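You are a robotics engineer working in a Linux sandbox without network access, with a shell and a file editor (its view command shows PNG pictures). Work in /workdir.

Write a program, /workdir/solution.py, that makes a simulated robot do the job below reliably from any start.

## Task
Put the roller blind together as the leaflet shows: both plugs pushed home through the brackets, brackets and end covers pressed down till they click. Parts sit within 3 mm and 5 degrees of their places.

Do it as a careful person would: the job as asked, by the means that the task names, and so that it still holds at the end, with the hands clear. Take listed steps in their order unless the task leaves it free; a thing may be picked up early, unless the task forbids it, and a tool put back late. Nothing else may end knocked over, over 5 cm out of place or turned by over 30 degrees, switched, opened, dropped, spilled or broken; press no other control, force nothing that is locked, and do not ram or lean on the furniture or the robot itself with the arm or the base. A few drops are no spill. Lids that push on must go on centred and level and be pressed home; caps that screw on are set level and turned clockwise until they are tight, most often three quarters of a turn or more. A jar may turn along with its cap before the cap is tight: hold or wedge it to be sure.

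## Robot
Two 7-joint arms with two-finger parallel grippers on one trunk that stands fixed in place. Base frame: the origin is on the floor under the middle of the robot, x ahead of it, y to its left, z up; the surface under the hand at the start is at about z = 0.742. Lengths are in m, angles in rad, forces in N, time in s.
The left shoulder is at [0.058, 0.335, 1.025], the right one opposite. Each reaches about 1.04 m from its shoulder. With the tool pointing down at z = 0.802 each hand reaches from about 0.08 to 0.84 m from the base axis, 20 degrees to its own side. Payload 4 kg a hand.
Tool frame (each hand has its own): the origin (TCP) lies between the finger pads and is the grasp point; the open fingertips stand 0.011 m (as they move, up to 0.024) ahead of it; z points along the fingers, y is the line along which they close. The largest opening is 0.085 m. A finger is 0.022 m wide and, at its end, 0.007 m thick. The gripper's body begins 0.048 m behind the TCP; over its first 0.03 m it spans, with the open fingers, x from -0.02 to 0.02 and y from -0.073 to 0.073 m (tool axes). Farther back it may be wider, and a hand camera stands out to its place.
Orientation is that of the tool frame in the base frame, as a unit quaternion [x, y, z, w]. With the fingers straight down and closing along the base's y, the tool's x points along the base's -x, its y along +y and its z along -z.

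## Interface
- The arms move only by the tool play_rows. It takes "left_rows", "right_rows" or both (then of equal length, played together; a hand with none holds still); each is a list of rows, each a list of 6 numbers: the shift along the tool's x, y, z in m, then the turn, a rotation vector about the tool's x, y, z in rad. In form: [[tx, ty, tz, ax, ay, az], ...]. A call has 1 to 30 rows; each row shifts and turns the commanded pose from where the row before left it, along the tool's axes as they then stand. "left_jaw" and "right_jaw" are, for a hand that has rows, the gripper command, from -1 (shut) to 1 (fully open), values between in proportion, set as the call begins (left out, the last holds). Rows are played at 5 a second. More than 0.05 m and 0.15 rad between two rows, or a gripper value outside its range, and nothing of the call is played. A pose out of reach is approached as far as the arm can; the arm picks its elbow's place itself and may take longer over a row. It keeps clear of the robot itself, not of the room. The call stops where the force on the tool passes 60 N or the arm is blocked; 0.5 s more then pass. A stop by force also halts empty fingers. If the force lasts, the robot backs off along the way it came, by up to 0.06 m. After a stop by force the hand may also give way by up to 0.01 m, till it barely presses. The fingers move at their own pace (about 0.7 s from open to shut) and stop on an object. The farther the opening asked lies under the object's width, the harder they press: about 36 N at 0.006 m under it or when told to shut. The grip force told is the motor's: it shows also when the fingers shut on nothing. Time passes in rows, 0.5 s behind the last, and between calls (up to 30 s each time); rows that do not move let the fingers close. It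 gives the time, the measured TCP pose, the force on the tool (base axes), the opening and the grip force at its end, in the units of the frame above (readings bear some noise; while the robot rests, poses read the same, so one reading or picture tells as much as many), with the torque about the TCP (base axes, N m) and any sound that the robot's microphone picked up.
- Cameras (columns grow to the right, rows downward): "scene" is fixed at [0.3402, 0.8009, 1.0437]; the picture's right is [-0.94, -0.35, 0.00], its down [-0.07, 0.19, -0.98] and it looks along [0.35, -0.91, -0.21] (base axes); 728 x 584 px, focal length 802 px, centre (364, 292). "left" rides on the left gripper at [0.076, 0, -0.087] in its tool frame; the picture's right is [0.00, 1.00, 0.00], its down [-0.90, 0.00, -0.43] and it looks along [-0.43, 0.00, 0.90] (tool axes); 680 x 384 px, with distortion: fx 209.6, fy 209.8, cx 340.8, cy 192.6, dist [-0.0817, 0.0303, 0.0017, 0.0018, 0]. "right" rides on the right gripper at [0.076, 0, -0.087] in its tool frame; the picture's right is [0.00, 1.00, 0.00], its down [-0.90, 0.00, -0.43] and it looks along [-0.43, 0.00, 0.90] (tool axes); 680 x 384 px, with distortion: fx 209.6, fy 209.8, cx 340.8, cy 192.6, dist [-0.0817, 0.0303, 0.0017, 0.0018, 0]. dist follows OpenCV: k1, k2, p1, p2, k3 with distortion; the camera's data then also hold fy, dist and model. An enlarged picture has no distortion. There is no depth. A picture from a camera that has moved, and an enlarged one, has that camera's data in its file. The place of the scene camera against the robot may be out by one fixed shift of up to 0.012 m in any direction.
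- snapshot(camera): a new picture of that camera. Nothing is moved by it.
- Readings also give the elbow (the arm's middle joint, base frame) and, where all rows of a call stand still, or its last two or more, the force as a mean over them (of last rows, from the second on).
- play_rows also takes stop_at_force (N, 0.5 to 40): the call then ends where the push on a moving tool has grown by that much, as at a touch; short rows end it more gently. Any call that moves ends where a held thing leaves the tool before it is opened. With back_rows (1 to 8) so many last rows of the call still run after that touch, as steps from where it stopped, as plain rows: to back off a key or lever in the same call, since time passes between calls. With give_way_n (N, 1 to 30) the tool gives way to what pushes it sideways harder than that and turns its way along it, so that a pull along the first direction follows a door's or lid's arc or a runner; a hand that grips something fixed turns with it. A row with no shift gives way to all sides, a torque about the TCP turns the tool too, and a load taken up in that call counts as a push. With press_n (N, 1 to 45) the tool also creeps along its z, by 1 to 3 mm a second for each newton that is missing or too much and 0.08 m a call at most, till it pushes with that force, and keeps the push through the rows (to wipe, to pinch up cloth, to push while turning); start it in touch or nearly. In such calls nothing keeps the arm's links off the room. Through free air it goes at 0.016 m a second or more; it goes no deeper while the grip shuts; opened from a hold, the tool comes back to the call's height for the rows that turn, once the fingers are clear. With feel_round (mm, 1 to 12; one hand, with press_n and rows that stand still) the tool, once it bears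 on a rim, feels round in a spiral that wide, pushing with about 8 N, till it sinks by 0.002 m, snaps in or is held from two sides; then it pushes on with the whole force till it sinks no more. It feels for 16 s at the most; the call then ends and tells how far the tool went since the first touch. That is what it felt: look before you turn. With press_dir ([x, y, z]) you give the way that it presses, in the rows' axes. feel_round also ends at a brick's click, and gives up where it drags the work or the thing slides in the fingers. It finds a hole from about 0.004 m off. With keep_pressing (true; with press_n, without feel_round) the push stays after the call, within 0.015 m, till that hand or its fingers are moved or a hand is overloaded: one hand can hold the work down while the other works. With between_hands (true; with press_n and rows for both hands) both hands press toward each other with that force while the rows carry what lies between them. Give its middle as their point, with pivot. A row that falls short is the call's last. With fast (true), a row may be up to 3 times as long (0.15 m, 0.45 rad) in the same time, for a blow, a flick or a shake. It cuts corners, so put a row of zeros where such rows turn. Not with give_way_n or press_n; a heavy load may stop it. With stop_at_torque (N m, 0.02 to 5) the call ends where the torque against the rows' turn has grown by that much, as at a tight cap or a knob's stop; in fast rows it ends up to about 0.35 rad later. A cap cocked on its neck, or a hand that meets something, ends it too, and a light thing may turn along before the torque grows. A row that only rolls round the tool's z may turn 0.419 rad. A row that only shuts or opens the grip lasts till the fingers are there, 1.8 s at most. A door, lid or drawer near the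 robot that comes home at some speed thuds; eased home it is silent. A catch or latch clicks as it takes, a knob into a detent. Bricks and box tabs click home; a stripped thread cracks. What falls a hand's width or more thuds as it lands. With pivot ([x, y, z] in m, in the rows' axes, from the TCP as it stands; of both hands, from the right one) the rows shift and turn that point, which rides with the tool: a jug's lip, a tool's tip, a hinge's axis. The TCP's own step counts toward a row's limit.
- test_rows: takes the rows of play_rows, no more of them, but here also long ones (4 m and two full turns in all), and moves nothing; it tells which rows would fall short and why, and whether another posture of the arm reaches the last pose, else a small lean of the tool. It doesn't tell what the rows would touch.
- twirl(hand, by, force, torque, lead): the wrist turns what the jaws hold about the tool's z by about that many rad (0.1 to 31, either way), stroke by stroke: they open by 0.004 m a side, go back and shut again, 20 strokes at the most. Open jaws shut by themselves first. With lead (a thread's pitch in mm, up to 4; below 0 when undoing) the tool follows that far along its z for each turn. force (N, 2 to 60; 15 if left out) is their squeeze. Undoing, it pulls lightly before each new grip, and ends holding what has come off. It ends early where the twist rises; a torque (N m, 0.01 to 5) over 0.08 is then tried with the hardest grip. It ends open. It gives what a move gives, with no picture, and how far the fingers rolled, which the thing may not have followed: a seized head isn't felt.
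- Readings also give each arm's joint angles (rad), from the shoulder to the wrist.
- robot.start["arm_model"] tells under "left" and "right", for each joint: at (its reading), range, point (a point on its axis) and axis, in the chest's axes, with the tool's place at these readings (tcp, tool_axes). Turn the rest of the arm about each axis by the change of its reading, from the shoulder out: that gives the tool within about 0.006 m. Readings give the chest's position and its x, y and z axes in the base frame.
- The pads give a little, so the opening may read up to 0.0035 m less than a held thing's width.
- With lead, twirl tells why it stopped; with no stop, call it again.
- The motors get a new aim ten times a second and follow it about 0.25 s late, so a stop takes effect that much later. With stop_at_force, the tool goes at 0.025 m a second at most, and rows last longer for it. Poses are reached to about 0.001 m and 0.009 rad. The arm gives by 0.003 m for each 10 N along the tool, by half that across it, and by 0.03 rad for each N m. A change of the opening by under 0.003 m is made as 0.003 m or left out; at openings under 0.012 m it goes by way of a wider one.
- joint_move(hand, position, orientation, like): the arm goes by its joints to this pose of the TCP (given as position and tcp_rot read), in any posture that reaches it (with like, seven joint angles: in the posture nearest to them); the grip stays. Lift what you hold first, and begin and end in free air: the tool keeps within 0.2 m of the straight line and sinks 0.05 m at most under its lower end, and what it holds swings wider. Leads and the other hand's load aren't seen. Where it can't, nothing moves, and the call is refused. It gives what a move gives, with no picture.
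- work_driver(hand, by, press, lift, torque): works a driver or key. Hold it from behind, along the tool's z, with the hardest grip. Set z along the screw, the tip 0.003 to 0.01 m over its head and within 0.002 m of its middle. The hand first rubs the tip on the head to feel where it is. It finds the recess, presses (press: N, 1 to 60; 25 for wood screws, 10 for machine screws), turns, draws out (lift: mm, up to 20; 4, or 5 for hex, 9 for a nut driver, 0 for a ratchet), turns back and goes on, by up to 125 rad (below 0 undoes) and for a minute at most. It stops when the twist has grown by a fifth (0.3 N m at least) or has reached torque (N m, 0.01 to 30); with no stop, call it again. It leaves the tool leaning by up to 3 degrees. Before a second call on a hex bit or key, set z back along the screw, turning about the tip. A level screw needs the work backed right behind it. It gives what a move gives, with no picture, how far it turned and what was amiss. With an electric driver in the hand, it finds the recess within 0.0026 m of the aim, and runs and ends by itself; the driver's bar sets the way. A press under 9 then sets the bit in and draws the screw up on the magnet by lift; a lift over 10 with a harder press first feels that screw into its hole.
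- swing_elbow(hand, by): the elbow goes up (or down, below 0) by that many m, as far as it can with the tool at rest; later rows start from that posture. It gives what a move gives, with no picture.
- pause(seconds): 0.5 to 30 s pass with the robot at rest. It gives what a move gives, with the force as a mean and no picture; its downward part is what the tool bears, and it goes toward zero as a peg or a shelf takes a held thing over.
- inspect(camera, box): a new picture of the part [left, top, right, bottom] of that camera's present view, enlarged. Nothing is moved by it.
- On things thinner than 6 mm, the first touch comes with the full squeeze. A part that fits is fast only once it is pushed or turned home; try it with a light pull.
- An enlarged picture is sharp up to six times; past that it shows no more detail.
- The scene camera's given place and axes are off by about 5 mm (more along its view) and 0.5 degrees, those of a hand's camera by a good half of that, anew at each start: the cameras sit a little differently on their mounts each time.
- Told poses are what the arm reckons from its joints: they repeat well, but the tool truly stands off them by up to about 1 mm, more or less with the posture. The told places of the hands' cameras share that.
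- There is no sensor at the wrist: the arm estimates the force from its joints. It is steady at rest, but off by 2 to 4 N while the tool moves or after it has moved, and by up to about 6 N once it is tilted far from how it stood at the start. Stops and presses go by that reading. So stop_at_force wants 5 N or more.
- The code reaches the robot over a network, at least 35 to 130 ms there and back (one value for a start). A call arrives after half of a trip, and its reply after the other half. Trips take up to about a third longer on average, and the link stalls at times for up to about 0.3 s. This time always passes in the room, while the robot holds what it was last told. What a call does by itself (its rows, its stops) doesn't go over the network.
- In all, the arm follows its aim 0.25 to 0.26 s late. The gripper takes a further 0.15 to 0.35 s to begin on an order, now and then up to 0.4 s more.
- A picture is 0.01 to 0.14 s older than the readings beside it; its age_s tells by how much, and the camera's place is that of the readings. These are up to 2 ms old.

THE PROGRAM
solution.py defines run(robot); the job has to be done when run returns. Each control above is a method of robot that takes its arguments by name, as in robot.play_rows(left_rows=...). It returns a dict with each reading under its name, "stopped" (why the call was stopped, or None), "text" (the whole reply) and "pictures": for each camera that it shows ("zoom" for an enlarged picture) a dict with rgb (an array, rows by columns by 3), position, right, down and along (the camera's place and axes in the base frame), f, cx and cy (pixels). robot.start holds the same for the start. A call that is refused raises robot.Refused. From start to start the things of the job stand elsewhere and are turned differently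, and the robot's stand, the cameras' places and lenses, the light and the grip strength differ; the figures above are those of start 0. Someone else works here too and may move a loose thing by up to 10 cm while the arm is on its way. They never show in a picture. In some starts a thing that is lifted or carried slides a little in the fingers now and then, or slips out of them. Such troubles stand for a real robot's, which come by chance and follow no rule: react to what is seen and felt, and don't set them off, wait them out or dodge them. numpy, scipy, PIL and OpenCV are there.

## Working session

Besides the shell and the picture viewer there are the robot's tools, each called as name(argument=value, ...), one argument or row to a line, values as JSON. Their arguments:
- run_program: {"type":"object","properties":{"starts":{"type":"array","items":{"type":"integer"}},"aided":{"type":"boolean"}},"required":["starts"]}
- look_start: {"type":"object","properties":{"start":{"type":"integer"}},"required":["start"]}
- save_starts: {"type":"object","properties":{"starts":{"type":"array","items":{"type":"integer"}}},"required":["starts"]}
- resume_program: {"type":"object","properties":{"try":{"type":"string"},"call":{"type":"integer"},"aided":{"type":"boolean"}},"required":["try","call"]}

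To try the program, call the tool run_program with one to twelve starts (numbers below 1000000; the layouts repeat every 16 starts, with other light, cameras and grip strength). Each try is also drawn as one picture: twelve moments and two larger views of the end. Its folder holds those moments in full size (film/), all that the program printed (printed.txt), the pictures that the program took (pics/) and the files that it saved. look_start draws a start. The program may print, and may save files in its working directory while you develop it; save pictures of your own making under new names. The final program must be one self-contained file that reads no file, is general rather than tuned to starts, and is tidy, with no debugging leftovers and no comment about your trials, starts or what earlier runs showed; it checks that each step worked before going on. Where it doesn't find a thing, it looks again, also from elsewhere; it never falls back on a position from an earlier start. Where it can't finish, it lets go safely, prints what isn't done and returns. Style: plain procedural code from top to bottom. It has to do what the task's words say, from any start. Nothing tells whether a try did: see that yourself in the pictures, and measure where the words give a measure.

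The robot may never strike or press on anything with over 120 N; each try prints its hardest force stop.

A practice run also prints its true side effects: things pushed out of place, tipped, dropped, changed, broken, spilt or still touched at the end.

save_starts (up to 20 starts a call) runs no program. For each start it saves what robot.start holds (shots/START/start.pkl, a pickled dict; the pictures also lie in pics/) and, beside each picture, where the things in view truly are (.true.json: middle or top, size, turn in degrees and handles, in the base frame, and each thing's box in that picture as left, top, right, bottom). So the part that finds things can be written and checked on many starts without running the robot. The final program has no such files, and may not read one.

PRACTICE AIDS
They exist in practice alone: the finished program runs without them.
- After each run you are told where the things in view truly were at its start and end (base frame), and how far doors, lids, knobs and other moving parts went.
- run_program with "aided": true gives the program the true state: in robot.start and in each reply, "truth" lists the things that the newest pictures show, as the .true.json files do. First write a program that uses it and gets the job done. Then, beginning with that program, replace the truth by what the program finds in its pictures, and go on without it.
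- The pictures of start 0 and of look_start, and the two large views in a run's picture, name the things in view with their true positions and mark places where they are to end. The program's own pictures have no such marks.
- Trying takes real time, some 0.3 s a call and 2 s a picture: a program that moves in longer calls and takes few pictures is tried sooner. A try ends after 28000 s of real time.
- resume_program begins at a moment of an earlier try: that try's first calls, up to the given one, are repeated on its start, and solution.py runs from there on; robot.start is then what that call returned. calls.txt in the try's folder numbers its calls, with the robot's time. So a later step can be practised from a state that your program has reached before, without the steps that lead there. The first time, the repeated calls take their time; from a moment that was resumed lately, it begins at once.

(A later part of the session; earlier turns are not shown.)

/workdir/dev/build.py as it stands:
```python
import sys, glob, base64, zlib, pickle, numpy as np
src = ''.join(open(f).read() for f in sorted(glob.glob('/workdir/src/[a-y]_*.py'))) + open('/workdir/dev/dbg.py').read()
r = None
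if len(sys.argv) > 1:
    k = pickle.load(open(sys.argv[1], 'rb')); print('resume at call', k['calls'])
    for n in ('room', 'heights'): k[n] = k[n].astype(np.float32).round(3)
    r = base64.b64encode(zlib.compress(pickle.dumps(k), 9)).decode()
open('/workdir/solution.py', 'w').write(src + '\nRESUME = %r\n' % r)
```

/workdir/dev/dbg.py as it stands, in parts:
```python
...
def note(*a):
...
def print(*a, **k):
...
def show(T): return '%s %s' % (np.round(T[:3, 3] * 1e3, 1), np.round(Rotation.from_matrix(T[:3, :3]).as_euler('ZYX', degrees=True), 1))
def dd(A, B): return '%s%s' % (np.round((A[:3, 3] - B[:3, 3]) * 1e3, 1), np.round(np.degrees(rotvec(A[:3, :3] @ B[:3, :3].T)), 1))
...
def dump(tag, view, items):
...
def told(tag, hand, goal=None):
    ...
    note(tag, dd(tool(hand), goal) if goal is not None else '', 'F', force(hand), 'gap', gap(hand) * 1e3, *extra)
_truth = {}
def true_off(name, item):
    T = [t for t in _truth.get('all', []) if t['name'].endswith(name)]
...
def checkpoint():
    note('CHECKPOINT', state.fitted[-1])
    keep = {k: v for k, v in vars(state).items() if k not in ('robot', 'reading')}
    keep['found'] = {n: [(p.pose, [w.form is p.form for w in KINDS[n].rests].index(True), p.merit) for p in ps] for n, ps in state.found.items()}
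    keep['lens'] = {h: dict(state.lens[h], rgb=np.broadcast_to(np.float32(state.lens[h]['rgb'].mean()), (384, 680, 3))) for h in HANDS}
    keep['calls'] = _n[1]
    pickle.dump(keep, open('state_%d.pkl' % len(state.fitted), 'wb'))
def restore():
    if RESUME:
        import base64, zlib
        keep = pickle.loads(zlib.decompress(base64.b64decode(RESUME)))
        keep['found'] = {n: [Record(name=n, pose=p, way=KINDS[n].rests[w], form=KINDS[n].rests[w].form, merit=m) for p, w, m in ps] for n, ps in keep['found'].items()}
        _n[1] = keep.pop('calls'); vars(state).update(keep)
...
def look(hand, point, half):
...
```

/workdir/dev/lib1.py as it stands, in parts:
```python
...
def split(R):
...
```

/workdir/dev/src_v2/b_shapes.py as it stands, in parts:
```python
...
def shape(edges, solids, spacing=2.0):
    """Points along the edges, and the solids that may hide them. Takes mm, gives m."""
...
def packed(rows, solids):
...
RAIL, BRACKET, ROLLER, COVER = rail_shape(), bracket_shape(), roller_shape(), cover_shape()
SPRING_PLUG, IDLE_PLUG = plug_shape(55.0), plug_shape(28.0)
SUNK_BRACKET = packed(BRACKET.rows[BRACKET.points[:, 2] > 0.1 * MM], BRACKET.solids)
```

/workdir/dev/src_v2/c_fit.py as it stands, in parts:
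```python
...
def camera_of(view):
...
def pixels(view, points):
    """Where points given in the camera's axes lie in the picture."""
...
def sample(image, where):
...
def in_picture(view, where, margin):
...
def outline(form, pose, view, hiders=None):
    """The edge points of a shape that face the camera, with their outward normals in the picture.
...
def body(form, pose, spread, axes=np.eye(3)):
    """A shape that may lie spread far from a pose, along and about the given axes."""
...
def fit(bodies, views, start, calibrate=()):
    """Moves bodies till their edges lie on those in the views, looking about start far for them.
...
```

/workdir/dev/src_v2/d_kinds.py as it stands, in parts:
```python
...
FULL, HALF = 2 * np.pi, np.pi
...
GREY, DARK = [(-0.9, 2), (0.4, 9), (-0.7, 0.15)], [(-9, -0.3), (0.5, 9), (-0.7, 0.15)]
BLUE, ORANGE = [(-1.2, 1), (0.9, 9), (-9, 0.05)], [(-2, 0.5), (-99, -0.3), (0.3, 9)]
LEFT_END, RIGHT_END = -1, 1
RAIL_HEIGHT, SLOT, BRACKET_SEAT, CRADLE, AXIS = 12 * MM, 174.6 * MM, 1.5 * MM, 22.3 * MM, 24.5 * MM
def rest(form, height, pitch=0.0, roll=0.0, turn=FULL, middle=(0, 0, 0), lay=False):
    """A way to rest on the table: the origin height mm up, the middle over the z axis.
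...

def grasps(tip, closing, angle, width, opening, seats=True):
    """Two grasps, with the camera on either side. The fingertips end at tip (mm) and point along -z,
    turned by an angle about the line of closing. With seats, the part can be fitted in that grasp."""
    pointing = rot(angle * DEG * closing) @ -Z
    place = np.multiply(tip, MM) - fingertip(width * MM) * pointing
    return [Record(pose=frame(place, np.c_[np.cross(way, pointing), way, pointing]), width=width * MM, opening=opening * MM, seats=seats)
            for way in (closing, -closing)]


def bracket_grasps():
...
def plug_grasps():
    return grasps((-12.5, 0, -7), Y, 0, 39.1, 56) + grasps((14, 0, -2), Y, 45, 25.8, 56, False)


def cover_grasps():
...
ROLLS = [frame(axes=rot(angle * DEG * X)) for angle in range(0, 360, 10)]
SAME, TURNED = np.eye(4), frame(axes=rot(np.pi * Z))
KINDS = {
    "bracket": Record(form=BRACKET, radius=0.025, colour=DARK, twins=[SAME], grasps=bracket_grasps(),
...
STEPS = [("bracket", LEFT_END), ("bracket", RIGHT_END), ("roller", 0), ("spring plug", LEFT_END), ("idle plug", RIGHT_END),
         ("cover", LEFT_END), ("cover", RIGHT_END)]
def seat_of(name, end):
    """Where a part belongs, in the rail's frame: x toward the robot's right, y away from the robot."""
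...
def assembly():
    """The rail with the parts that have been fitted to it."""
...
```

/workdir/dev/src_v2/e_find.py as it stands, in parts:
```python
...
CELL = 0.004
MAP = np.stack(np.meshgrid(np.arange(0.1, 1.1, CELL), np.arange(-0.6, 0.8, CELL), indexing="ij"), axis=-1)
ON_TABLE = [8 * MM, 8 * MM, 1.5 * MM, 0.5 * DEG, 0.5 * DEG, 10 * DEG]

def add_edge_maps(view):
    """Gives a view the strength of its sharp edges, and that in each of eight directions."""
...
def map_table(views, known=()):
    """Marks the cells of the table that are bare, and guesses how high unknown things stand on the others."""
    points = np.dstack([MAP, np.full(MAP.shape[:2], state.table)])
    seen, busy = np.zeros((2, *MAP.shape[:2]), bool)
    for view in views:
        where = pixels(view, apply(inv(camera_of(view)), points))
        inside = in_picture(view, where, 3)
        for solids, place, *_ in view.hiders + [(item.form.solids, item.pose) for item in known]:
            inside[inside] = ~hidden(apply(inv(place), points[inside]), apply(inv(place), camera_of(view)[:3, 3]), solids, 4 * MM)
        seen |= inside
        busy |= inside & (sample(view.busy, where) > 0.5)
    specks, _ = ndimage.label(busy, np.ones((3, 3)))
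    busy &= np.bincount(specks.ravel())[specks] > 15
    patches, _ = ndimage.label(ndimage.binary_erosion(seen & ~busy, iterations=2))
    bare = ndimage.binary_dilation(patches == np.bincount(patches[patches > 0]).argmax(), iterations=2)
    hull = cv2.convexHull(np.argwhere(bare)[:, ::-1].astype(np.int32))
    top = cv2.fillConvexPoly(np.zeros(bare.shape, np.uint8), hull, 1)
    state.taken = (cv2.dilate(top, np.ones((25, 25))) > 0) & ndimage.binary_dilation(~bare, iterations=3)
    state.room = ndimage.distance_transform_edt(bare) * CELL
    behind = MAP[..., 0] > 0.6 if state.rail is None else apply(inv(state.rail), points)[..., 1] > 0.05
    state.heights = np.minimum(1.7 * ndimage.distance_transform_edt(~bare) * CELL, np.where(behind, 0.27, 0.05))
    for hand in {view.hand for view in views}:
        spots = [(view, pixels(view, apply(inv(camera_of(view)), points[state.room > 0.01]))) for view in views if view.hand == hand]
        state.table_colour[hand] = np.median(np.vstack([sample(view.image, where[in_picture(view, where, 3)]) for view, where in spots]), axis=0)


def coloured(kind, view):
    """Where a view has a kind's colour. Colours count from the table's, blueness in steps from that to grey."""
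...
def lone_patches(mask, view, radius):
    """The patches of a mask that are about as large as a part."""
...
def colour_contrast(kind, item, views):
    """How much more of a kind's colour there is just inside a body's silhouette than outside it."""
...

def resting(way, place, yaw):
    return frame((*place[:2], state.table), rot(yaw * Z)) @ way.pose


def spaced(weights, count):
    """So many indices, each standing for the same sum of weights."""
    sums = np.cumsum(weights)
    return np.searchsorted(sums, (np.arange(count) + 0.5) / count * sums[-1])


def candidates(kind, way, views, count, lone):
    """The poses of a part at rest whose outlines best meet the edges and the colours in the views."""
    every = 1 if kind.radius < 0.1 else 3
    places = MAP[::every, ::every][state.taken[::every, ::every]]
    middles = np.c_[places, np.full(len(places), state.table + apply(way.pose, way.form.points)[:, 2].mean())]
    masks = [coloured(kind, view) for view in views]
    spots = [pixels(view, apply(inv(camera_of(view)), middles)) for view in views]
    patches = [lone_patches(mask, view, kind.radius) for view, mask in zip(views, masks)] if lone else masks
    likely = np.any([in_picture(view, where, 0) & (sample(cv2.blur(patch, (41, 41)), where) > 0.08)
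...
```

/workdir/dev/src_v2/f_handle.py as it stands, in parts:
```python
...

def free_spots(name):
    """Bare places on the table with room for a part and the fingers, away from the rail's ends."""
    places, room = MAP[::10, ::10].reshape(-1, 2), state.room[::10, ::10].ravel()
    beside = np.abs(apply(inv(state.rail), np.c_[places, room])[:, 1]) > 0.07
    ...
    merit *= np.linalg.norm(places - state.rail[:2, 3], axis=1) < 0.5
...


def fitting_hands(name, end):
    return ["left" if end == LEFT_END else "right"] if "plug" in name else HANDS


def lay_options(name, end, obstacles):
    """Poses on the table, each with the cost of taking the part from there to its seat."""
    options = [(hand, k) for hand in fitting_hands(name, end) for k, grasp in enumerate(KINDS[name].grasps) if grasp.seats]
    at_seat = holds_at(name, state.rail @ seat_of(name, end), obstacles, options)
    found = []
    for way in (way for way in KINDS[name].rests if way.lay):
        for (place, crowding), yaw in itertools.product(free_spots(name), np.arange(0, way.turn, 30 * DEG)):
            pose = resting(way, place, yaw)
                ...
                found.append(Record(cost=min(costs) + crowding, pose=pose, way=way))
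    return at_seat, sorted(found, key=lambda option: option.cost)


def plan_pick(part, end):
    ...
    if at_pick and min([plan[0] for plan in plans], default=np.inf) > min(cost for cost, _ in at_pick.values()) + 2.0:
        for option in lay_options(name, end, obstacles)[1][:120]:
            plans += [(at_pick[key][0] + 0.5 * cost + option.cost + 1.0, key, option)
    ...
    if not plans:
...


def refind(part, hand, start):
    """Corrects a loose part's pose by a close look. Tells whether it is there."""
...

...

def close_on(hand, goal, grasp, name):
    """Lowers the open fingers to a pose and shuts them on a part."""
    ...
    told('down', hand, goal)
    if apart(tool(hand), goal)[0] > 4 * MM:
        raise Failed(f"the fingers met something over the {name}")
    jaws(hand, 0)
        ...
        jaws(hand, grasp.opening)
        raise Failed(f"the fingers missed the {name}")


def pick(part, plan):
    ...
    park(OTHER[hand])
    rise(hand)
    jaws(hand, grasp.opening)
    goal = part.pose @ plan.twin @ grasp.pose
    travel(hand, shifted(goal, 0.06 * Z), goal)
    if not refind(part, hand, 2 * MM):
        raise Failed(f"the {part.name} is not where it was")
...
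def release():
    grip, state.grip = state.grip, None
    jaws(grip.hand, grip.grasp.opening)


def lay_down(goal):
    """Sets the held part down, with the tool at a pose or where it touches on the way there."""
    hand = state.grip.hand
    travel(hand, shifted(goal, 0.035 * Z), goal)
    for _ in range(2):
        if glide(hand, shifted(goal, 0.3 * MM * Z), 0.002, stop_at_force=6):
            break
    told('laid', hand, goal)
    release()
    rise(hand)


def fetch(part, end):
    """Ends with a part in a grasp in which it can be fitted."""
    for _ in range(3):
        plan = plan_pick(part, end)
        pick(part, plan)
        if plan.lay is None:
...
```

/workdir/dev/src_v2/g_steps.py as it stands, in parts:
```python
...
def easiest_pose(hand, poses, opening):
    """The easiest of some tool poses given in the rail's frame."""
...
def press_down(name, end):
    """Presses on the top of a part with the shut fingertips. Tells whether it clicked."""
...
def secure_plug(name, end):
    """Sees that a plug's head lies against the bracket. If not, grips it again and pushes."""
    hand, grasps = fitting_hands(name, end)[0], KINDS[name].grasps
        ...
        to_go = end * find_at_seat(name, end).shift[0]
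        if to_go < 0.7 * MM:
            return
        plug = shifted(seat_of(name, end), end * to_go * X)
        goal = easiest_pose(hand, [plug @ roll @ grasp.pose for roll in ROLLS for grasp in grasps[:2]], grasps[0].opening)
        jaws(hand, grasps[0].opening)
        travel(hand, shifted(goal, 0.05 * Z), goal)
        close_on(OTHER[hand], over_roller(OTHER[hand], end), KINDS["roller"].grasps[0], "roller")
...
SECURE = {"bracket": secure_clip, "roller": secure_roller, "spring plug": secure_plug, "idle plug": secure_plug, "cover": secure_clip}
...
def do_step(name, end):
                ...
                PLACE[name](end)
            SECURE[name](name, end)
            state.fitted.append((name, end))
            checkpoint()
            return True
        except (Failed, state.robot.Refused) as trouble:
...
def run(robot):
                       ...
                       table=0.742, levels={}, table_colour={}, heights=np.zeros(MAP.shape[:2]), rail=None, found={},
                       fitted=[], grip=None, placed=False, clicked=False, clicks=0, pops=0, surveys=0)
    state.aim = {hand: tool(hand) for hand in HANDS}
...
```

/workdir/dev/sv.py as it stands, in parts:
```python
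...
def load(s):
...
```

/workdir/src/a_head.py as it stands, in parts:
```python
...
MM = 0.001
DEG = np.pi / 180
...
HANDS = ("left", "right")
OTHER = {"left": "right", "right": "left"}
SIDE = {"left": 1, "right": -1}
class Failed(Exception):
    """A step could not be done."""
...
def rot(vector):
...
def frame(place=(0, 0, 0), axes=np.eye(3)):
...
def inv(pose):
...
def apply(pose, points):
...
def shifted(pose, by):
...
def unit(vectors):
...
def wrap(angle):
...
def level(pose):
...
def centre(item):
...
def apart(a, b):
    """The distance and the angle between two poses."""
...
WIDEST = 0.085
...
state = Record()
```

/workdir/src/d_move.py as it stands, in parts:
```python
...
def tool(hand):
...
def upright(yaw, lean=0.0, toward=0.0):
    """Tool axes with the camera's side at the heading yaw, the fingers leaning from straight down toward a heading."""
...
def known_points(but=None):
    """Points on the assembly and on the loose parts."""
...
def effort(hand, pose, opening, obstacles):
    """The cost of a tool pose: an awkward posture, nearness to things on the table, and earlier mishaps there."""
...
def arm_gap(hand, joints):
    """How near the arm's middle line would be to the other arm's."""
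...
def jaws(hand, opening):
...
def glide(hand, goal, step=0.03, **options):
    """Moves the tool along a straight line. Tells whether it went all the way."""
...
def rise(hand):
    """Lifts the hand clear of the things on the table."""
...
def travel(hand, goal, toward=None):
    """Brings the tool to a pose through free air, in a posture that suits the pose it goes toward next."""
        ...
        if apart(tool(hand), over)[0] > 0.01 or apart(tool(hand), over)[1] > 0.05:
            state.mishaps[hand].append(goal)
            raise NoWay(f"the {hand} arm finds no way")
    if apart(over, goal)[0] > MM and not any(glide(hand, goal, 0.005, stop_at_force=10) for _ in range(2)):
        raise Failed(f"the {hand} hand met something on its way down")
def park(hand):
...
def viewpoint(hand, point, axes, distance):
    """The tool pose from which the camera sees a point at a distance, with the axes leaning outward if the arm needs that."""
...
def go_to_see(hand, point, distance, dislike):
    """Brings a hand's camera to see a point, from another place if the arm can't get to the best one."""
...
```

```bash
cd /workdir && cat > dev/ed.py <<'EOF'
def sub(path, old, new):
    path = '/workdir/src/' + path if '/' not in path else path
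    s = open(path).read(); assert s.count(old) == 1, (path, old, s.count(old)); open(path, 'w').write(s.replace(old, new))
def between(path, first, following, new):
    """replaces from the text first up to the text following (None: the end)"""
    path = '/workdir/src/' + path if '/' not in path else path
    s = open(path).read(); a = s.index(first); b = len(s) if following is None else s.index(following, a + 1)
    open(path, 'w').write(s[:a] + new + s[b:])
EOF
python3 - <<'EOF'
exec(open('/workdir/dev/ed.py').read())
p = 'd_kinds.py'
sub(p, '''def grasps(tip''', '''def leanings(form, pitches, rolls=1):
    """Ways in which a part may lean on something."""
    middle = (form.points.min(axis=0) + form.points.max(axis=0)) / 2 / MM
    angles = [(pitch, roll) for pitch in pitches for roll in np.arange(0, 360, 360 / max(1, round(rolls * np.cos(pitch * DEG))))]
    return [rest(form, -np.min(form.points @ (rot(pitch * DEG * Y) @ rot(roll * DEG * X))[2]) / MM, pitch, roll, middle=middle)
            for pitch, roll in angles]


def grasps(tip''')
sub(p, '''    return grasps((-12.5, 0, -7), Y, 0, 39.1, 56) + grasps((14''', '''    return grasps((-12.5, 0, -7), Y, 0, 39.1, 56) + grasps((-9.5, 0, -7), Y, -45, 39.1, 56) + grasps((14''')
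between(p, 'KINDS = {', 'STEPS = ', '''PITCHES = np.linspace(-90, 90, 9)
KINDS = {
    "bracket": Record(form=BRACKET, radius=0.025, colour=DARK, twins=[SAME], grasps=bracket_grasps(),
                      rests=[rest(SUNK_BRACKET, 13.8)] + [rest(BRACKET, 3, pitch, middle=18 * Z, lay=True) for pitch in (90, -90)],
                      leanings=leanings(BRACKET, PITCHES, 14)),
    "roller": Record(form=ROLLER, radius=0.17, colour=BLUE, twins=ROLLS + [TURNED @ roll for roll in ROLLS],
                     grasps=grasps((0, 0, -9), Y, 0, 44, 66)[:1], rests=[rest(ROLLER, 25, turn=HALF)],
                     leanings=leanings(ROLLER, (0, 3, 6, 10))),
    "spring plug": Record(form=SPRING_PLUG, radius=0.035, colour=ORANGE, twins=ROLLS, grasps=plug_grasps(),
                          rests=[rest(SPRING_PLUG, 19.4, 7.3, middle=20 * X, lay=True),
                                 rest(SPRING_PLUG, 12, -90, turn=0.1), rest(SPRING_PLUG, 55, 90, turn=0.1)],
                          leanings=leanings(SPRING_PLUG, range(-75, 76, 15))),
    "idle plug": Record(form=IDLE_PLUG, radius=0.025, colour=GREY, twins=ROLLS, grasps=plug_grasps(),
                        rests=[rest(IDLE_PLUG, 18.9, 14.9, middle=8 * X, lay=True),
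                               rest(IDLE_PLUG, 12, -90, turn=0.1), rest(IDLE_PLUG, 28, 90, turn=0.1)],
                        leanings=leanings(IDLE_PLUG, range(-75, 76, 15))),
    "cover": Record(form=COVER, radius=0.03, colour=GREY, twins=[SAME, TURNED], grasps=cover_grasps(),
                    rests=[rest(COVER, 11.9, 90, lay=True), rest(COVER, 25.5, turn=HALF, lay=True),
                           rest(COVER, 25.5, 0, 90), rest(COVER, 25.5, 0, 180, HALF)],
                    leanings=leanings(COVER, PITCHES[4:], 16)),
}
''')

p = 'e_find.py'
sub(p, '''    state.room = ndimage.distance_transform_edt(bare) * CELL
''', '''    state.bare = bare
''')
sub(p, "points[state.room > 0.01]", "points[ndimage.binary_erosion(bare, iterations=2)]")
between(p, 'def resting(', 'def spaced(', '''def resting(way, place, yaw):
    return frame(place, rot(yaw * Z)) @ way.pose


def on_table(places):
    return np.c_[places, np.full(len(places), state.table)]


''')
between(p, 'def candidates(', None, '''def stride(kind):
    """How many cells of the map lie between the places at which a kind is tried."""
    return 1 if kind.radius < 0.1 else 3


def likely_places(kind, views, cells, lone=False):
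    """The places among some cells of the map that have a kind's colour about them, if asked in a patch of its size."""
    every = stride(kind)
    places = on_table(MAP[::every, ::every][cells[::every, ::every]])
    likely = np.zeros(len(places), bool)
    for view in views if len(places) else []:
        mask = lone_patches(coloured(kind, view), view, kind.radius) if lone else coloured(kind, view)
        where = pixels(view, apply(inv(camera_of(view)), places + 0.02 * Z))
        likely |= in_picture(view, where, 0) & (sample(cv2.blur(mask, (int(0.09 * view.f),) * 2), where) > 0.08)
    return places[likely]


def outline_scores(way, yaws, places, views, maps):
    """How well a part's outline meets the edges and the colours in the views, at each yaw and place."""
    form = packed(way.form.rows[::1 + len(way.form.rows) // 1000 * 2], way.form.solids)
    sums = np.zeros((4, len(yaws), len(places)))
    tiles = np.unique(np.floor((places - places.min(axis=0)) / 0.2), axis=0, return_inverse=True)[1].ravel()
    for view, planes in zip(views, maps):
        to_camera = inv(camera_of(view))
        near = in_picture(view, pixels(view, apply(to_camera, places + 0.02 * Z)), -np.ptp(form.points, axis=0).max() * view.f)
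        for tile in np.unique(tiles[near]):
            members = np.flatnonzero(near & (tiles == tile))
            middle = places[members].mean(axis=0)
            offsets = ((places[members] - middle) @ to_camera[:3, :3].T).astype(np.float32)
            for k, yaw in enumerate(yaws):
                edge = outline(form, resting(way, middle, yaw), view)
                direction = np.round(np.arctan2(edge.normals[:, 1], edge.normals[:, 0]) * 8 / np.pi).astype(int) % 8
                weights = edge.lengths / np.sqrt(ndimage.uniform_filter1d(np.bincount(direction, edge.lengths, 8), 3, mode="wrap")[direction] + 1e-6)
                lines, rim = spaced(weights * np.where(edge.rim, 1, 0.4), 40), spaced(weights * edge.rim, 20)
                outward = np.c_[edge.normals[rim], np.zeros(20)] * MM
                points = np.r_[edge.seen[lines], edge.seen[rim] - 2 * outward, edge.seen[rim] + 6 * outward, edge.seen[rim]]
                plane = np.r_[direction[lines], np.repeat([8, 9, 10], 20)]
                spot = pixels(view, points[:, None].astype(np.float32) + offsets) + 1.5
                column, row = np.moveaxis(np.clip(spot, 0, np.array(planes.shape[:0:-1]) - 1).astype(int), 2, 0)
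                sums[:, k, members] += [part.mean(axis=0) for part in np.split(planes[plane[:, None], row, column], [40, 60, 80])]
    edges, inside, outside = sums[:3] / (sums[3] + 0.15)
    return edges * (inside - 0.7 * outside)


def candidates(kind, ways, views, places, count):
    """For each way to rest, so many poses at which a part's outline scores best. Gives score, way and pose, the best first."""
    if len(places) == 0:
        return []
    spacing, maps, found = stride(kind) * CELL, [], []
    for view in views:
        mask, slack = coloured(kind, view), np.ones((int(spacing * view.f / 0.7) * 2 + 1,) * 2)
        planes = [cv2.dilate(plane, slack) for plane in (*view.directed, mask)] + [cv2.erode(mask, slack), np.ones_like(mask)]
        maps.append(np.pad([cv2.blur(plane, (3, 3)) for plane in planes], ((0, 0), (1, 1), (1, 1))))
    for way in ways:
        yaws = np.linspace(0, way.turn, int(np.ceil(way.turn * kind.radius / (1.4 * spacing))), endpoint=False)
        scores = outline_scores(way, yaws, places, views, maps)
        for _ in range(count):
            k, j = np.unravel_index(scores.argmax(), scores.shape)
            found.append((scores[k, j], way, resting(way, places[j], yaws[k])))
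            turned = np.abs(wrap((yaws - yaws[k]) * FULL / way.turn)) * way.turn / FULL
            scores[np.ix_(turned < 0.5, np.linalg.norm(places - places[j], axis=1) < 3.8 * spacing)] = 0
    return sorted(found, key=lambda candidate: -candidate[0])


def search(kind, ways, views, places, count, spread=ON_TABLE):
    """Parts that rest in some ways at some places, as fitted to the views, each with its merit."""
    found = []
    for _, way, pose in candidates(kind, ways, views, places, count)[:4 * count]:
        part = fit([body(way.form, pose, spread)], views, stride(kind) * 3.8 * MM)
        part.merit = part.share ** 2 * max(colour_contrast(kind, part, views), 0) ** 0.7
        found.append(part)
    for view in views:
        view.shift = SAME
    return found


def credit(name, place):
    """How much a find counts: more near where such a part was dropped, less where a close look has shown none."""
    near = np.exp(-np.sum((place - state.last_seen[name])[:2] ** 2) / 0.17 ** 2) if name in state.last_seen else 0
    return (1 + 1.5 * near) * 0.3 ** sum(each == name and np.linalg.norm(place - spot) < 0.025 for each, spot in state.refuted)


def find_rail(views):
    """The assembly's pose, with x toward the robot's right."""
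    way = rest(assembly(), RAIL_HEIGHT / MM, turn=FULL if state.fitted else HALF)
    kind = Record(radius=0.2, colour=GREY)
    spread = np.multiply(ON_TABLE, [1, 1, 1 if state.levels else 4, 1, 1, 1])
    found = search(kind, [way], views, likely_places(kind, views, state.taken), 8, spread)
    for rail in found:
        rail.pose = rail.pose @ (TURNED if rail.pose[1, 0] > 0 and not state.fitted else SAME)
        rail.merit *= credit("rail", rail.pose[:3, 3]) * (rail.pose[1, 0] < 0)
    best = max(found, key=lambda rail: rail.merit)
    note('rail', [(round(r.share, 2), round(r.merit, 2), centre(r)[:2].round(2)) for r in sorted(found, key=lambda r: -r.merit)[:4]])
    if best.share < 0.55:
        raise Failed("the rail is not to be seen")
    return level(best.pose)


def calibrate(hand):
    """Corrects a hand camera's mount from views of the rail's near end, and takes the table's height from them."""
    side, obstacles = SIDE[hand], known_points()
    end, flat = apply(state.rail, (-side * 0.17, 0, 0)), [0.01, 0.01, 0.01, 0.02 * DEG, 0.02 * DEG, 3 * DEG]
    park(OTHER[hand])
    travel(hand, viewpoint(hand, apply(state.rail, (-side * 0.08, 0, 0)), upright(0, 0.15), 0.33))
    views = [look(hand, state.rail[:3, 3], 0.14)]
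    rail = fit([body(RAIL, state.rail, flat)], views, 6 * MM)
    if rail.share < 0.55:
        state.refuted.append(("rail", state.rail[:3, 3]))
        raise Failed("the rail is not where it seemed to be")
    for yaw, lean, toward in ((side * 2.4, 0.35, 0), (side * 1.7, 0.25, -side * 1.5), (0, 0.1, 0), (-side * 1.7, 0.25, side * 1.5)):
        pose = viewpoint(hand, end, upright(yaw, lean, toward), 0.21)
        if effort(hand, pose, WIDEST, obstacles) < 3:
            travel(hand, pose)
            views.append(look(hand, end, 0.05))
    for start in (6 * MM, 2 * MM):
        rail = fit([body(RAIL, rail.pose, flat)], views, start, (hand,))
    note('calibrated', hand, len(views), rail.share, show(rail.pose), show(state.mount[hand]))
    if rail.share < 0.6:
        state.mount[hand] = SAME
        state.refuted.append(("rail", state.rail[:3, 3]))
        raise Failed("the rail is not where it was")
    state.rail, state.levels[hand] = level(rail.pose), rail.pose[2, 3] - RAIL_HEIGHT
    state.table = np.mean(list(state.levels.values()))


def wanted(name):
    """How many parts of a kind still lie loose."""
    held = state.grip is not None and state.grip.name == name
    return sum(step[0] == name and step not in state.fitted for step in STEPS) - held


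def loose_parts():
    return [part for name, parts in state.found.items() for part in parts[:wanted(name)]]


def find_parts(name, views):
    """The likely parts of a kind, best first, without doubles and without those that are fitted."""
    kind, parts, kept = KINDS[name], [], []
    areas = [(state.taken, True)] * (stride(kind) == 1) + [(state.taken, False)]
    if name in state.last_seen:
        areas.append((np.linalg.norm(MAP - state.last_seen[name][:2], axis=2) < 0.17, False))
    for cells, lone in areas:
        if sum(part.merit > 0.36 for part in kept) >= wanted(name):
            break
        parts += search(kind, kind.rests, views, likely_places(kind, views, cells, lone), 4 * wanted(name))
        kept, taken = [], [centre(Record(form=KINDS[step[0]].form, pose=state.rail @ seat_of(*step))) for step in state.fitted]
        for part in parts:
            part.name, part.rank = name, part.merit * credit(name, centre(part))
        for part in sorted(parts, key=lambda part: -part.rank):
            if part.rank > 0.08 and all(np.linalg.norm(centre(part) - place) > 0.025 for place in taken):
                kept.append(part)
                taken.append(centre(part))
    note(name, [(round(p.share, 2), round(p.merit, 2), round(p.rank, 2), centre(p)[:2].round(3)) for p in kept[:4]])
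    return kept


def survey(names):
    """Looks over the table with both hands and finds the rail and loose parts. Each survey looks from other places."""
    aside = 0.04 * np.array([np.sin(2.4 * state.surveys), np.sin(1.5 * state.surveys), 0])
    state.surveys += 1
    views = []
    if tool("left")[1, 3] < 0.25:
        park("left")
    for hand in HANDS:
        jaws(hand, WIDEST)
    for x in (0.34, 0.52, 0.70):
        spots = {hand: np.array([x, y, state.table]) + aside for hand, y in (("right", -0.09), ("left", 0.35))}
        for hand, spot in spots.items():
            travel(hand, viewpoint(hand, spot, upright(0, 0.2), 0.36))
        views += [look(hand, spots[hand], 0.16) for hand in HANDS]
    for view in views:
        add_edge_maps(view)
    map_table(views)
    state.rail = find_rail(views)
    if len(state.levels) < 2:
        map_table(views, [Record(form=RAIL, pose=state.rail)])
        for hand in HANDS:
            if hand not in state.levels:
                calibrate(hand)
    map_table(views)
    state.found.update({name: find_parts(name, views) for name in names})
    state.borne += [apply(state.rail, (x, 0, 0)) for x in (-0.2, 0.2)] + [centre(part) for part in loose_parts() if part.merit > 0.45]
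    map_table(views, [Record(form=assembly(), pose=state.rail)] + loose_parts())
''')
sub(p, "ON_TABLE = [8 * MM, 8 * MM, 1.5 * MM, 0.5 * DEG, 0.5 * DEG, 10 * DEG]", "ON_TABLE = [8 * MM, 8 * MM, 3 * MM, 0.5 * DEG, 0.5 * DEG, 10 * DEG]\nLEANING = [8 * MM] * 3 + [15 * DEG] * 3")
EOF
grep -n "resting(\|\.way\b\|state.room" src/*.py dev/dbg.py dev/build.py | cut -c1-150
```

```text
src/e_find.py:77:def resting(way, place, yaw):
src/e_find.py:121:                edge = outline(form, resting(way, middle, yaw), view)
src/e_find.py:149:            found.append((scores[k, j], way, resting(way, places[j], yaws[k])))
src/f_handle.py:20:    places, room = MAP[::10, ::10].reshape(-1, 2), state.room[::10, ::10].ravel()
src/f_handle.py:38:            pose = resting(way, place, yaw)
src/f_handle.py:152:        part = Record(name=part.name, form=plan.lay.way.form, pose=plan.lay.pose, merit=1.0)
```

```bash
cd /workdir && python3 - <<'EOF'
exec(open('/workdir/dev/ed.py').read())
p = 'f_handle.py'
between(p, 'def free_spots(', 'def fitting_hands(', '''def free_spots(part):
    """Bare places with room for a part, and their costs. They lie among the places where the table has borne something."""
    blobs, _ = ndimage.label(~state.bare)
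    distance = np.linalg.norm(MAP - centre(part)[:2], axis=2)
    own = np.isin(blobs, np.setdiff1d(blobs[distance < 0.02], blobs[distance > 0.075]))
    room = ndimage.distance_transform_edt(state.bare | own) * CELL
    hull = cv2.convexHull(np.float32(state.borne)[:, :2].copy())
    places, room, distance = (each[::5, ::5][room[::5, ::5] > KINDS[part.name].radius] for each in (MAP, room, distance))
    outside = np.array([-cv2.pointPolygonTest(hull, place.tolist(), True) for place in places])
    costs = 40 * np.maximum(0.05 - room, 0) + distance + 10 * np.maximum(outside, 0)
    return [(on_table(places)[k], costs[k]) for k in np.argsort(costs) if outside[k] < 0.03][:70]


''')
sub(p, '''def lay_options(name, end, obstacles):
    """Poses on the table, each with the cost of taking the part from there to its seat."""
''', '''def lay_options(part, end, obstacles):
    """Poses on the table, each with the cost of taking the part from there to its seat, the cheapest first."""
    name, spots = part.name, free_spots(part)
''')
sub(p, "itertools.product(free_spots(name), ", "itertools.product(spots, ")
sub(p, "    return at_seat, sorted(found", "    return sorted(found")
sub(p, "lay_options(name, end, obstacles)[1][:120]", "lay_options(part, end, obstacles)[:200]")
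between(p, 'def refind(', 'def close_on(', '''def look_at_part(hand, part, margin):
    """A view of a loose part that knows what may hide it."""
    view = look(hand, centre(part), KINDS[part.name].radius + margin)
    view.hiders += [(assembly().solids, state.rail, MM)] + [(other.form.solids, other.pose, MM) for other in loose_parts() if other is not part]
    return view


def refind(part, hand, start):
    """Corrects a loose part's pose by a close look. Tells the share of its edges that were found."""
    view = look_at_part(hand, part, 0.02)
    loose = [10 * MM, 10 * MM, 3 * MM if part.name == "roller" else 0.6 * MM, DEG, DEG, 15 * DEG]
    seen = max((fit([body(part.form, part.pose, loose)], [view], reach) for reach in (start, 3 * start)), key=lambda item: item.share)
    note('refind', part.name, hand, '%.2f' % seen.share, dd(seen.pose, part.pose), true_off(part.name, seen)); dump('refind', view, [seen])
    if seen.share > 0.55:
        part.pose = seen.pose
    return seen.share


def examine(part, hand):
    """Looks from three sides for a part that may lean on something or lie on it. Tells the share of its edges that were found."""
    kind, place, views = KINDS[part.name], centre(part), []
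    for _ in range(3):
        sights = np.reshape([unit(view.told[:3, 3] - place) for view in views], (-1, 3))
        go_to_see(hand, place, 0.22 + kind.radius,
                  lambda eye: 2 * abs(unit(eye - place)[2] - 0.85) + 8 * np.sum(np.maximum(sights @ unit(eye - place) - 0.65, 0)))
        views.append(look_at_part(hand, part, 0.06))
        add_edge_maps(views[-1])
    places = likely_places(kind, views, np.linalg.norm(MAP - place[:2], axis=2) < 0.03 * stride(kind))
    lifted = np.vstack([places + lift * MM * Z for lift in (0, 6, 12)])
    found = search(kind, kind.rests, views, places, 3)
    for item in found:
        item.merit *= 1.1
    found += search(kind, kind.leanings, views, lifted, 5, LEANING)
    seen = max(found, key=lambda item: item.merit, default=Record(merit=0))
    if seen.merit < 0.25:
        return 0
    note('examine', part.name, '%.2f %.2f' % (seen.share, seen.merit), show(seen.pose), true_off(part.name, seen)); [dump('examine', view, [seen]) for view in views]
    part.form, part.pose = seen.form, seen.pose
    return seen.share


def confirmed_part(name, end):
    """The loose part of a kind that is nearest to an end of the rail, once a slanted close look has shown it."""
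    while state.found.get(name):
        part = max(state.found[name][:wanted(name)], key=lambda part: (part.merit > 0.3, end * apply(inv(state.rail), centre(part))[0]))
        place = centre(part)
        hand = "left" if place[1] > 0.1 else "right"
        park(OTHER[hand])
        slant = 0.0 if name == "roller" else 0.45
        go_to_see(hand, place, 0.19 + KINDS[name].radius,
                  lambda eye: 2 * abs(unit(eye - place)[2] - 0.85) + 3 * abs(abs(unit(eye - place) @ part.pose[:3, 0]) - slant))
        if refind(part, hand, 3 * MM) > 0.72 or examine(part, hand) > 0.62:
            return part
        state.refuted.append((name, place))
        state.found[name] = [other for other in state.found[name] if other is not part and other.rank > 0.3]
    raise Failed(f"no {name} is to be seen")


''')
sub(p, '''    if apart(tool(hand), goal)[0] > 4 * MM:
        raise''', '''    state.mishaps[hand].append(goal)
    if apart(tool(hand), goal)[0] > 4 * MM:
        raise''')
sub(p, '''        raise Failed(f"the fingers missed the {name}")
''', '''        raise Failed(f"the fingers missed the {name}")
    state.mishaps[hand].pop()
''')
sub(p, "    if not refind(part, hand, 2 * MM):", "    if refind(part, hand, 2 * MM) < 0.55:")
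between(p, 'def lay_down(', 'def fetch(', '''def lay_down(goal):
    """Lowers the tool toward a pose till the held part bears on the table, and lets go."""
    hand = state.grip.hand
    travel(hand, shifted(goal, 0.035 * Z), goal)
    for _ in range(2):
        if glide(hand, shifted(goal, -7 * MM * Z), 1.5 * MM, stop_at_force=6) and goal is not state.grip.taken_at:
            state.mishaps[hand].append(goal)
            raise Failed(f"nothing bears the {state.grip.name}")
        if tool(hand)[2, 3] < goal[2, 3] + 2 * MM:
            break
    told('laid', hand, goal)
    glide(hand, shifted(tool(hand), 0.5 * MM * Z))
    release()
    rise(hand)


''')
sub(p, '''        part = Record(name=part.name, form=plan.lay.way.form, pose=plan.lay.pose, merit=1.0)
        if not refind(part, plan.hand, 3 * MM):''', '''        part = Record(name=part.name, form=plan.lay.way.form, pose=plan.lay.pose)
        if refind(part, plan.hand, 3 * MM) < 0.62:''')
sub(p, '''    grip, state.grip = state.grip, None
    jaws''', '''    grip, state.grip = state.grip, None
    state.last_seen[grip.name] = tool(grip.hand)[:3, 3]
    jaws''')
p = 'g_steps.py'
sub(p, "fitted=[], grip=None, placed=False, clicked=False, clicks=0, pops=0, surveys=0)", '''fitted=[], grip=None, placed=False, clicked=False, clicks=0, pops=0, surveys=0,
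                       mishaps={hand: [] for hand in HANDS}, refuted=[], last_seen={}, borne=[])''')
sub(p, '''            SECURE[name](name, end)
            state.fitted.append((name, end))
''', '''            SECURE[name](name, end)
            state.fitted.append((name, end))
            state.last_seen.pop(name, None)
''')
sub(p, '''        if to_go < 0.7 * MM:
            return
''', '''        if to_go < 0.7 * MM:
            for each in (LEFT_END, RIGHT_END) if state.pops else ():
                press_down("bracket", each)
            state.pops = 0
            return
''')
sub(p, '''    """Sees that a plug's head lies against the bracket. If not, grips it again and pushes."""''',
'''    """Sees that a plug's head lies against the bracket; if not, grips it again and pushes.
    If something was heard to pop meanwhile, the brackets are pressed down again."""''')
sub(p, '''    rise(hand)
    jaws(hand, 0)
    goal = easiest_pose(hand, [frame(top''', '''    rise(hand)
    park(OTHER[hand])
    jaws(hand, 0)
    goal = easiest_pose(hand, [frame(top''')
p = '/workdir/dev/dbg.py'
sub(p, "[(p.pose, [w.form is p.form for w in KINDS[n].rests].index(True), p.merit) for p in ps]", "[(p.pose, p.form is SUNK_BRACKET, p.merit) for p in ps]")
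sub(p, "Record(name=n, pose=p, way=KINDS[n].rests[w], form=KINDS[n].rests[w].form, merit=m)", "Record(name=n, pose=p, form=SUNK_BRACKET if w else KINDS[n].form, merit=m, rank=m)")
sub(p, "_truth = {}\n", '''def note_route(hand, routes):
    r = min(routes, key=lambda r: r[0])
    if r[0] > 0.02: note('RISK', hand, '%.3f' % r[0], len(r[1]), show(r[1][-1][0]), 'gap %.2f' % arm_gap(hand, r[1][-1][1]))
def note_view(hand, pose, cost):
    if cost > 3: note('VIEW', hand, '%.1f' % cost, show(pose))
_truth = {}
''')
EOF
sed -i "s/for n in ('room', 'heights')/for n in ('heights',)/" dev/build.py
cat > dev/t11.py <<'EOF'
exec(open('/workdir/dev/sv.py').read())
import time
gt = pickle.load(open('/workdir/dev/gt.pkl', 'rb'))
names = {'rail': 'blind rail', 'bracket': 'blind bracket', 'roller': 'blind roller', 'cover': 'end cover'}
out = []
def note(*a): out.append(a)
for s in map(int, sys.argv[1:]):
    views, truth = load(s); t0 = time.time()
    vars(state).update(mount={h: np.eye(4) for h in HANDS}, table=0.742, levels={}, table_colour={}, rail=None, found={}, fitted=[], grip=None, refuted=[], last_seen={}, borne=[])
    for v in views: add_edge_maps(v)
    map_table(views); state.rail = find_rail(views)
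    T = [t for t in truth if t['name'] == 'blind rail'][0]
    line = '%d rail err %.0f %s' % (s, 1e3 * np.linalg.norm(state.rail[:2, 3] - T['centre'][:2]), ' '.join('%.2f/%.2f' % r[:2] for r in out[-1][1][:3]))
    state.mount, state.table = gt[s]['mount'], gt[s]['table']
    map_table(views)
    for name in KINDS:
        P = np.array([t['centre'] for t in truth if t['name'] == names.get(name, name)])
        parts = find_parts(name, views)
        line += ' | %s ' % name[:3] + ' '.join('%s%.2f' % ('' if np.linalg.norm(P - centre(p), axis=1).min() < 0.013 else 'x', p.merit) for p in parts[:wanted(name) + 1])
    print(line, '%.0fs' % (time.time() - t0), flush=True)
EOF
(python3 dev/t11.py 0 1 2 3 4 5 6 7 8 > /tmp/a.txt 2>&1 &  python3 dev/t11.py 9 10 11 12 13 14 15 21 36 > /tmp/b.txt 2>&1; wait; cat /tmp/a.txt /tmp/b.txt)
```

```text
[ WARN:0@0.442] global loadsave.cpp:275 findDecoder imread_('/workdir/runs/008_start0/pics/000_left.png'): can't open/read file: check file path/integrity
[ WARN:0@0.442] global loadsave.cpp:275 findDecoder imread_('/workdir/runs/008_start0/pics/000_right.png'): can't open/read file: check file path/integrity
Traceback (most recent call last):
  File "/workdir/dev/t11.py", line 10, in <module>
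    for v in views: add_edge_maps(v)
                    ~~~~~~~~~~~~~^^^
  File "/workdir/src/e_find.py", line 19, in add_edge_maps
    least = np.clip(1.8 * grain, 0.016, 0.04 if state.lens[view.hand]["rgb"].mean() > 30 else 0.08)
                                                ^^^^^^^^^^^^^^^^^^^^^^^^^^^^^^^^^
AttributeError: 'NoneType' object has no attribute 'mean'
[ WARN:0@0.447] global loadsave.cpp:275 findDecoder imread_('/workdir/runs/008_start9/pics/000_left.png'): can't open/read file: check file path/integrity
[ WARN:0@0.447] global loadsave.cpp:275 findDecoder imread_('/workdir/runs/008_start9/pics/000_right.png'): can't open/read file: check file path/integrity
Traceback (most recent call last):
  File "/workdir/dev/t11.py", line 10, in <module>
    for v in views: add_edge_maps(v)
                    ~~~~~~~~~~~~~^^^
  File "/workdir/src/e_find.py", line 19, in add_edge_maps
    least = np.clip(1.8 * grain, 0.016, 0.04 if state.lens[view.hand]["rgb"].mean() > 30 else 0.08)
                                                ^^^^^^^^^^^^^^^^^^^^^^^^^^^^^^^^^
AttributeError: 'NoneType' object has no attribute 'mean'
```

```bash
cd /workdir && ls runs/008_start0 runs/008_start0/* | head; ls -d runs/*/pics | tr '\n' ' '; df -h /workdir | tail -1; du -sh runs; python3 -c "
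import pickle
d=pickle.load(open('runs/008_start0/survey.pkl','rb')); v=d['log'][0][0]; print(v.keys(), v['image'].shape, v['image'].dtype, v['image'].astype('f4').mean((0,1)))"; grep -n "def make_view" -A8 runs/008_start0/solution.py | cut -c1-170
```

```text
runs/008_start0/calls.txt
runs/008_start0/film.png
runs/008_start0/printed.txt
runs/008_start0/solution.py
runs/008_start0/survey.pkl

runs/008_start0:
calls.txt
film.png
printed.txt
runs/002_start0/pics runs/017_start2/pics runs/018_start2/pics runs/019_start2/pics runs/020_start2/pics runs/021_start2/pics runs/022_start2/pics runs/023_start2/pics runs/024_start2/pics runs/025_start16/pics runs/025_start19/pics runs/025_start20/pics runs/025_start24/pics runs/026_start24/pics /dev/vda        252G  2.6G   79G   4% /
797M	runs
dict_keys(['hand', 'image', 'told', 'f', 'centre', 'tool', 'gap', 'hiders']) (385, 680, 3) float16 [ 4.500039   -0.18295255 -0.22136007]
221:def make_view(hand, picture, tool, gap):
222-    """An enlarged picture as brightness and two colour contrasts, with its camera."""
223-    logs = np.log(cv2.GaussianBlur(picture["rgb"].astype(np.float32), (0, 0), 0.8) + 12)
224-    red, green, blue = np.moveaxis(logs, 2, 0)
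225-    image = np.dstack([logs.mean(axis=2), 3 * (blue - (red + green) / 2), 2 * (red - green)])
226-    axes = Rotation.from_matrix(np.array([picture["right"], picture["down"], picture["along"]]).T).as_matrix()
227-    return Record(hand=hand, image=image, told=frame(picture["position"], axes), f=picture["f"],
228-                  centre=np.array([picture["cx"], picture["cy"]]) - PIXEL_MIDDLE, tool=tool, gap=gap, hiders=[])
229-
```

```bash
cd /workdir && python3 - <<'EOF'
exec(open('/workdir/dev/ed.py').read())
between('/workdir/dev/sv.py', "    d0 = os.path", "    return views", '''    state.lens = {h: dict(rgb=pickle.load(open('/workdir/shots/%d/start.pkl' % s, 'rb'))['pictures'][h]['rgb']) for h in HANDS}
    for v in views:
        l, b, r = np.moveaxis(v.image, 2, 0); b = b / 3; r = r / 2; m = l - b / 3
        rgb = np.exp(np.dstack([m + r / 2, m - r / 2, m + b])) - 12
        lev = np.float32(state.lens[v.hand]['rgb'].mean())
        if lev < 30: rgb = cv2.GaussianBlur(rgb, (0, 0), 0.9)
        logs = np.log(rgb * 95 / lev + 12); red, green, blue = np.moveaxis(logs, 2, 0)
        v.image = np.dstack([logs.mean(axis=2), 3 * (blue - (red + green) / 2), 2 * (red - green)])
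''')
EOF
export OMP_NUM_THREADS=1; (python3 dev/t11.py 0 1 2 3 4 5 6 7 8 > /tmp/a.txt 2>&1 &  python3 dev/t11.py 9 10 11 12 13 14 15 21 36 > /tmp/b.txt 2>&1; wait; cat /tmp/a.txt /tmp/b.txt)
```

```text
0 rail err 2 0.75/0.51 0.65/0.39 0.67/0.37 | bra 0.55 0.46 x0.21 | rol 0.74 x0.33 | spr 0.54 x0.13 | idl 0.67 x0.10 | cov 0.79 0.64 x0.14 23s
1 rail err 1 0.80/0.61 0.59/0.30 0.58/0.28 | bra 0.54 0.36 x0.22 | rol 0.74 x0.26 | spr 0.57 x0.15 | idl 0.61 x0.15 | cov 0.82 0.69 x0.28 37s
2 rail err 3 0.71/0.47 0.62/0.33 0.61/0.30 | bra 0.46 x0.33 x0.24 | rol 0.77 x0.22 | spr 0.52 x0.09 | idl 0.58 x0.19 | cov 0.76 0.71 x0.41 35s
3 rail err 6 0.71/0.46 0.52/0.21 0.49/0.19 | bra 0.47 0.45 x0.14 | rol 0.78 x0.47 | spr 0.42 x0.11 | idl 0.52 x0.17 | cov 0.71 0.57 x0.16 20s
4 rail err 5 0.75/0.55 0.65/0.39 0.60/0.32 | bra 0.50 0.49 x0.28 | rol 0.82 x0.31 | spr 0.58 | idl 0.62 x0.11 | cov 0.76 0.72 x0.22 26s
5 rail err 6 0.67/0.41 0.60/0.30 0.52/0.22 | bra 0.56 0.53 x0.18 | rol 0.77 x0.36 | spr 0.62 | idl 0.58 x0.18 | cov 0.78 0.60 x0.23 24s
6 rail err 1 0.78/0.58 0.63/0.34 0.59/0.29 | bra 0.63 0.60 x0.40 | rol 0.76 x0.34 | spr 0.49 | idl 0.60 x0.12 | cov 0.64 0.54 x0.12 20s
7 rail err 2 0.77/0.59 0.65/0.37 0.61/0.32 | bra 0.58 0.55 x0.27 | rol 0.72 x0.35 | spr 0.52 x0.09 | idl 0.55 x0.13 | cov 0.74 0.69 x0.29 21s
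8 rail err 2 0.74/0.47 0.58/0.29 0.61/0.25 | bra 0.48 0.39 x0.19 | rol 0.75 x0.42 | spr 0.40 x0.13 | idl 0.60 x0.14 | cov 0.83 0.76 x0.18 24s
9 rail err 5 0.67/0.43 0.64/0.22 0.60/0.20 | bra 0.39 x0.30 0.28 | rol 0.78 x0.40 | spr 0.52 x0.16 | idl 0.50 x0.11 | cov 0.77 0.76 x0.30 34s
10 rail err 3 0.80/0.60 0.63/0.32 0.43/0.13 | bra 0.57 0.47 x0.36 | rol 0.75 x0.38 | spr 0.62 x0.08 | idl 0.67 x0.22 | cov 0.70 0.64 x0.21 30s
11 rail err 2 0.71/0.45 0.59/0.29 0.57/0.28 | bra 0.61 0.46 x0.20 | rol 0.75 x0.35 | spr 0.78 x0.17 | idl 0.60 x0.16 | cov 0.66 0.55 x0.32 24s
12 rail err 2 0.72/0.51 0.57/0.29 0.56/0.26 | bra 0.45 x0.28 x0.26 | rol 0.76 x0.27 | spr 0.34 x0.15 | idl 0.63 x0.18 | cov 0.88 0.75 x0.31 29s
13 rail err 2 0.74/0.50 0.58/0.27 0.57/0.26 | bra 0.46 0.43 x0.16 | rol 0.76 x0.59 | spr 0.58 x0.09 | idl 0.57 x0.16 | cov 0.70 0.57 x0.26 21s
14 rail err 3 0.73/0.49 0.61/0.32 0.59/0.29 | bra 0.42 0.39 x0.16 | rol 0.74 x0.13 | spr 0.49 x0.12 | idl 0.61 x0.13 | cov 0.70 0.68 x0.24 22s
15 rail err 2 0.81/0.61 0.69/0.43 0.53/0.15 | bra 0.47 0.41 x0.16 | rol 0.73 x0.44 | spr 0.61 x0.10 | idl 0.50 x0.14 | cov 0.83 0.82 x0.19 26s
Traceback (most recent call last):
  File "/workdir/dev/t11.py", line 8, in <module>
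    views, truth = load(s); t0 = time.time()
                   ~~~~^^^
  File "<string>", line 11, in load
FileNotFoundError: [Errno 2] No such file or directory: '/workdir/shots/21/start.pkl'
```

```bash
cd /workdir && sed -e "s/for name in KINDS:/for name in ['bracket']:/" -e "s/for p in parts\[:wanted(name) + 1\])/for p in parts[:4]) + str([(centre(p).round(3)*1e3, p.form is SUNK_BRACKET) for p in parts[:4]]) + str(P*1e3)/" dev/t11.py > /tmp/t.py && python3 /tmp/t.py 2 9 12 6
```

```text
2 rail err 3 0.71/0.47 0.62/0.33 0.61/0.30 | bra 0.46 x0.33 x0.24 x0.13[(array([629., 235., 771.]), True), (array([ 329., -276.,  776.]), True), (array([ 172., -391.,  776.]), True), (array([ 523., -323.,  775.]), True)][[603. 279. 770.]
 [628. 236. 770.]] 19s
9 rail err 5 0.67/0.43 0.64/0.22 0.60/0.20 | bra 0.39 x0.30 0.28 x0.13[(array([681.,  86., 773.]), True), (array([ 582., -392.,  775.]), True), (array([704., 136., 773.]), True), (array([ 834., -249.,  775.]), True)][[703. 132. 768.]
 [682.  86. 768.]] 18s
12 rail err 2 0.72/0.51 0.57/0.29 0.56/0.26 | bra 0.45 x0.28 x0.26 x0.14[(array([722., 179., 771.]), True), (array([ 726., -365.,  774.]), True), (array([ 706., -332.,  774.]), True), (array([ 726., -360.,  740.]), False)][[751. 220. 768.]
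 [722. 179. 768.]] 18s
6 rail err 1 0.78/0.58 0.63/0.34 0.59/0.29 | bra 0.63 0.60 x0.40 x0.10[(array([759., 121., 770.]), True), (array([752.,  72., 769.]), True), (array([ 568., -395.,  772.]), True), (array([ 328., -313.,  772.]), True)][[759. 121. 765.]
 [752.  71. 765.]] 9s
```

```bash
cd /workdir && python3 - <<'EOF'
exec(open('/workdir/dev/ed.py').read())
p = 'e_find.py'
between(p, "    areas = [(state.taken, True)]", "        parts += search(", '''    for lone, near in ((True, False), (False, True), (False, False)):
        if sum(part.merit > 0.36 for part in kept) >= wanted(name):
            break
        focus = state.last_seen.get(name, centre(kept[0]) if kept else state.rail[:3, 3])
        cells = np.linalg.norm(MAP - focus[:2], axis=2) < 0.15 if near else state.taken
''')
sub(p, '''    """How much a find counts: more near where such a part was dropped, less where a close look has shown none."""
    near = np.exp(-np.sum((place - state.last_seen[name])[:2] ** 2) / 0.17 ** 2) if name in state.last_seen else 0
    return (1 + 1.5 * near) * 0.3''', '''    """How much a find counts: more near where such a part was let go, less far from the rail or where a close look has shown none."""
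    near = np.exp(-np.sum((place - state.last_seen[name])[:2] ** 2) / 0.17 ** 2) if name in state.last_seen else 0
    far = 0 if state.rail is None else np.linalg.norm(place - state.rail[:3, 3]) / 0.45
    return (0.4 + 0.6 / (1 + far ** 8) + 1.5 * near) * 0.3''')
EOF
python3 /tmp/t.py 2 12 | cut -c1-200; python3 dev/build.py
```

```text
2 rail err 3 0.71/0.47 0.62/0.33 0.61/0.30 | bra 0.46 0.45 x0.33 x0.12[(array([629., 235., 771.]), True), (array([603., 278., 771.]), True), (array([ 329., -276.,  776.]), True), (array([ 635., -340.,
 [628. 236. 770.]] 13s
12 rail err 2 0.72/0.51 0.57/0.29 0.56/0.26 | bra 0.50 0.45 x0.26 x0.28[(array([751., 220., 772.]), True), (array([722., 179., 771.]), True), (array([ 706., -332.,  774.]), True), (array([ 726., -365.
 [722. 179. 768.]] 11s
```

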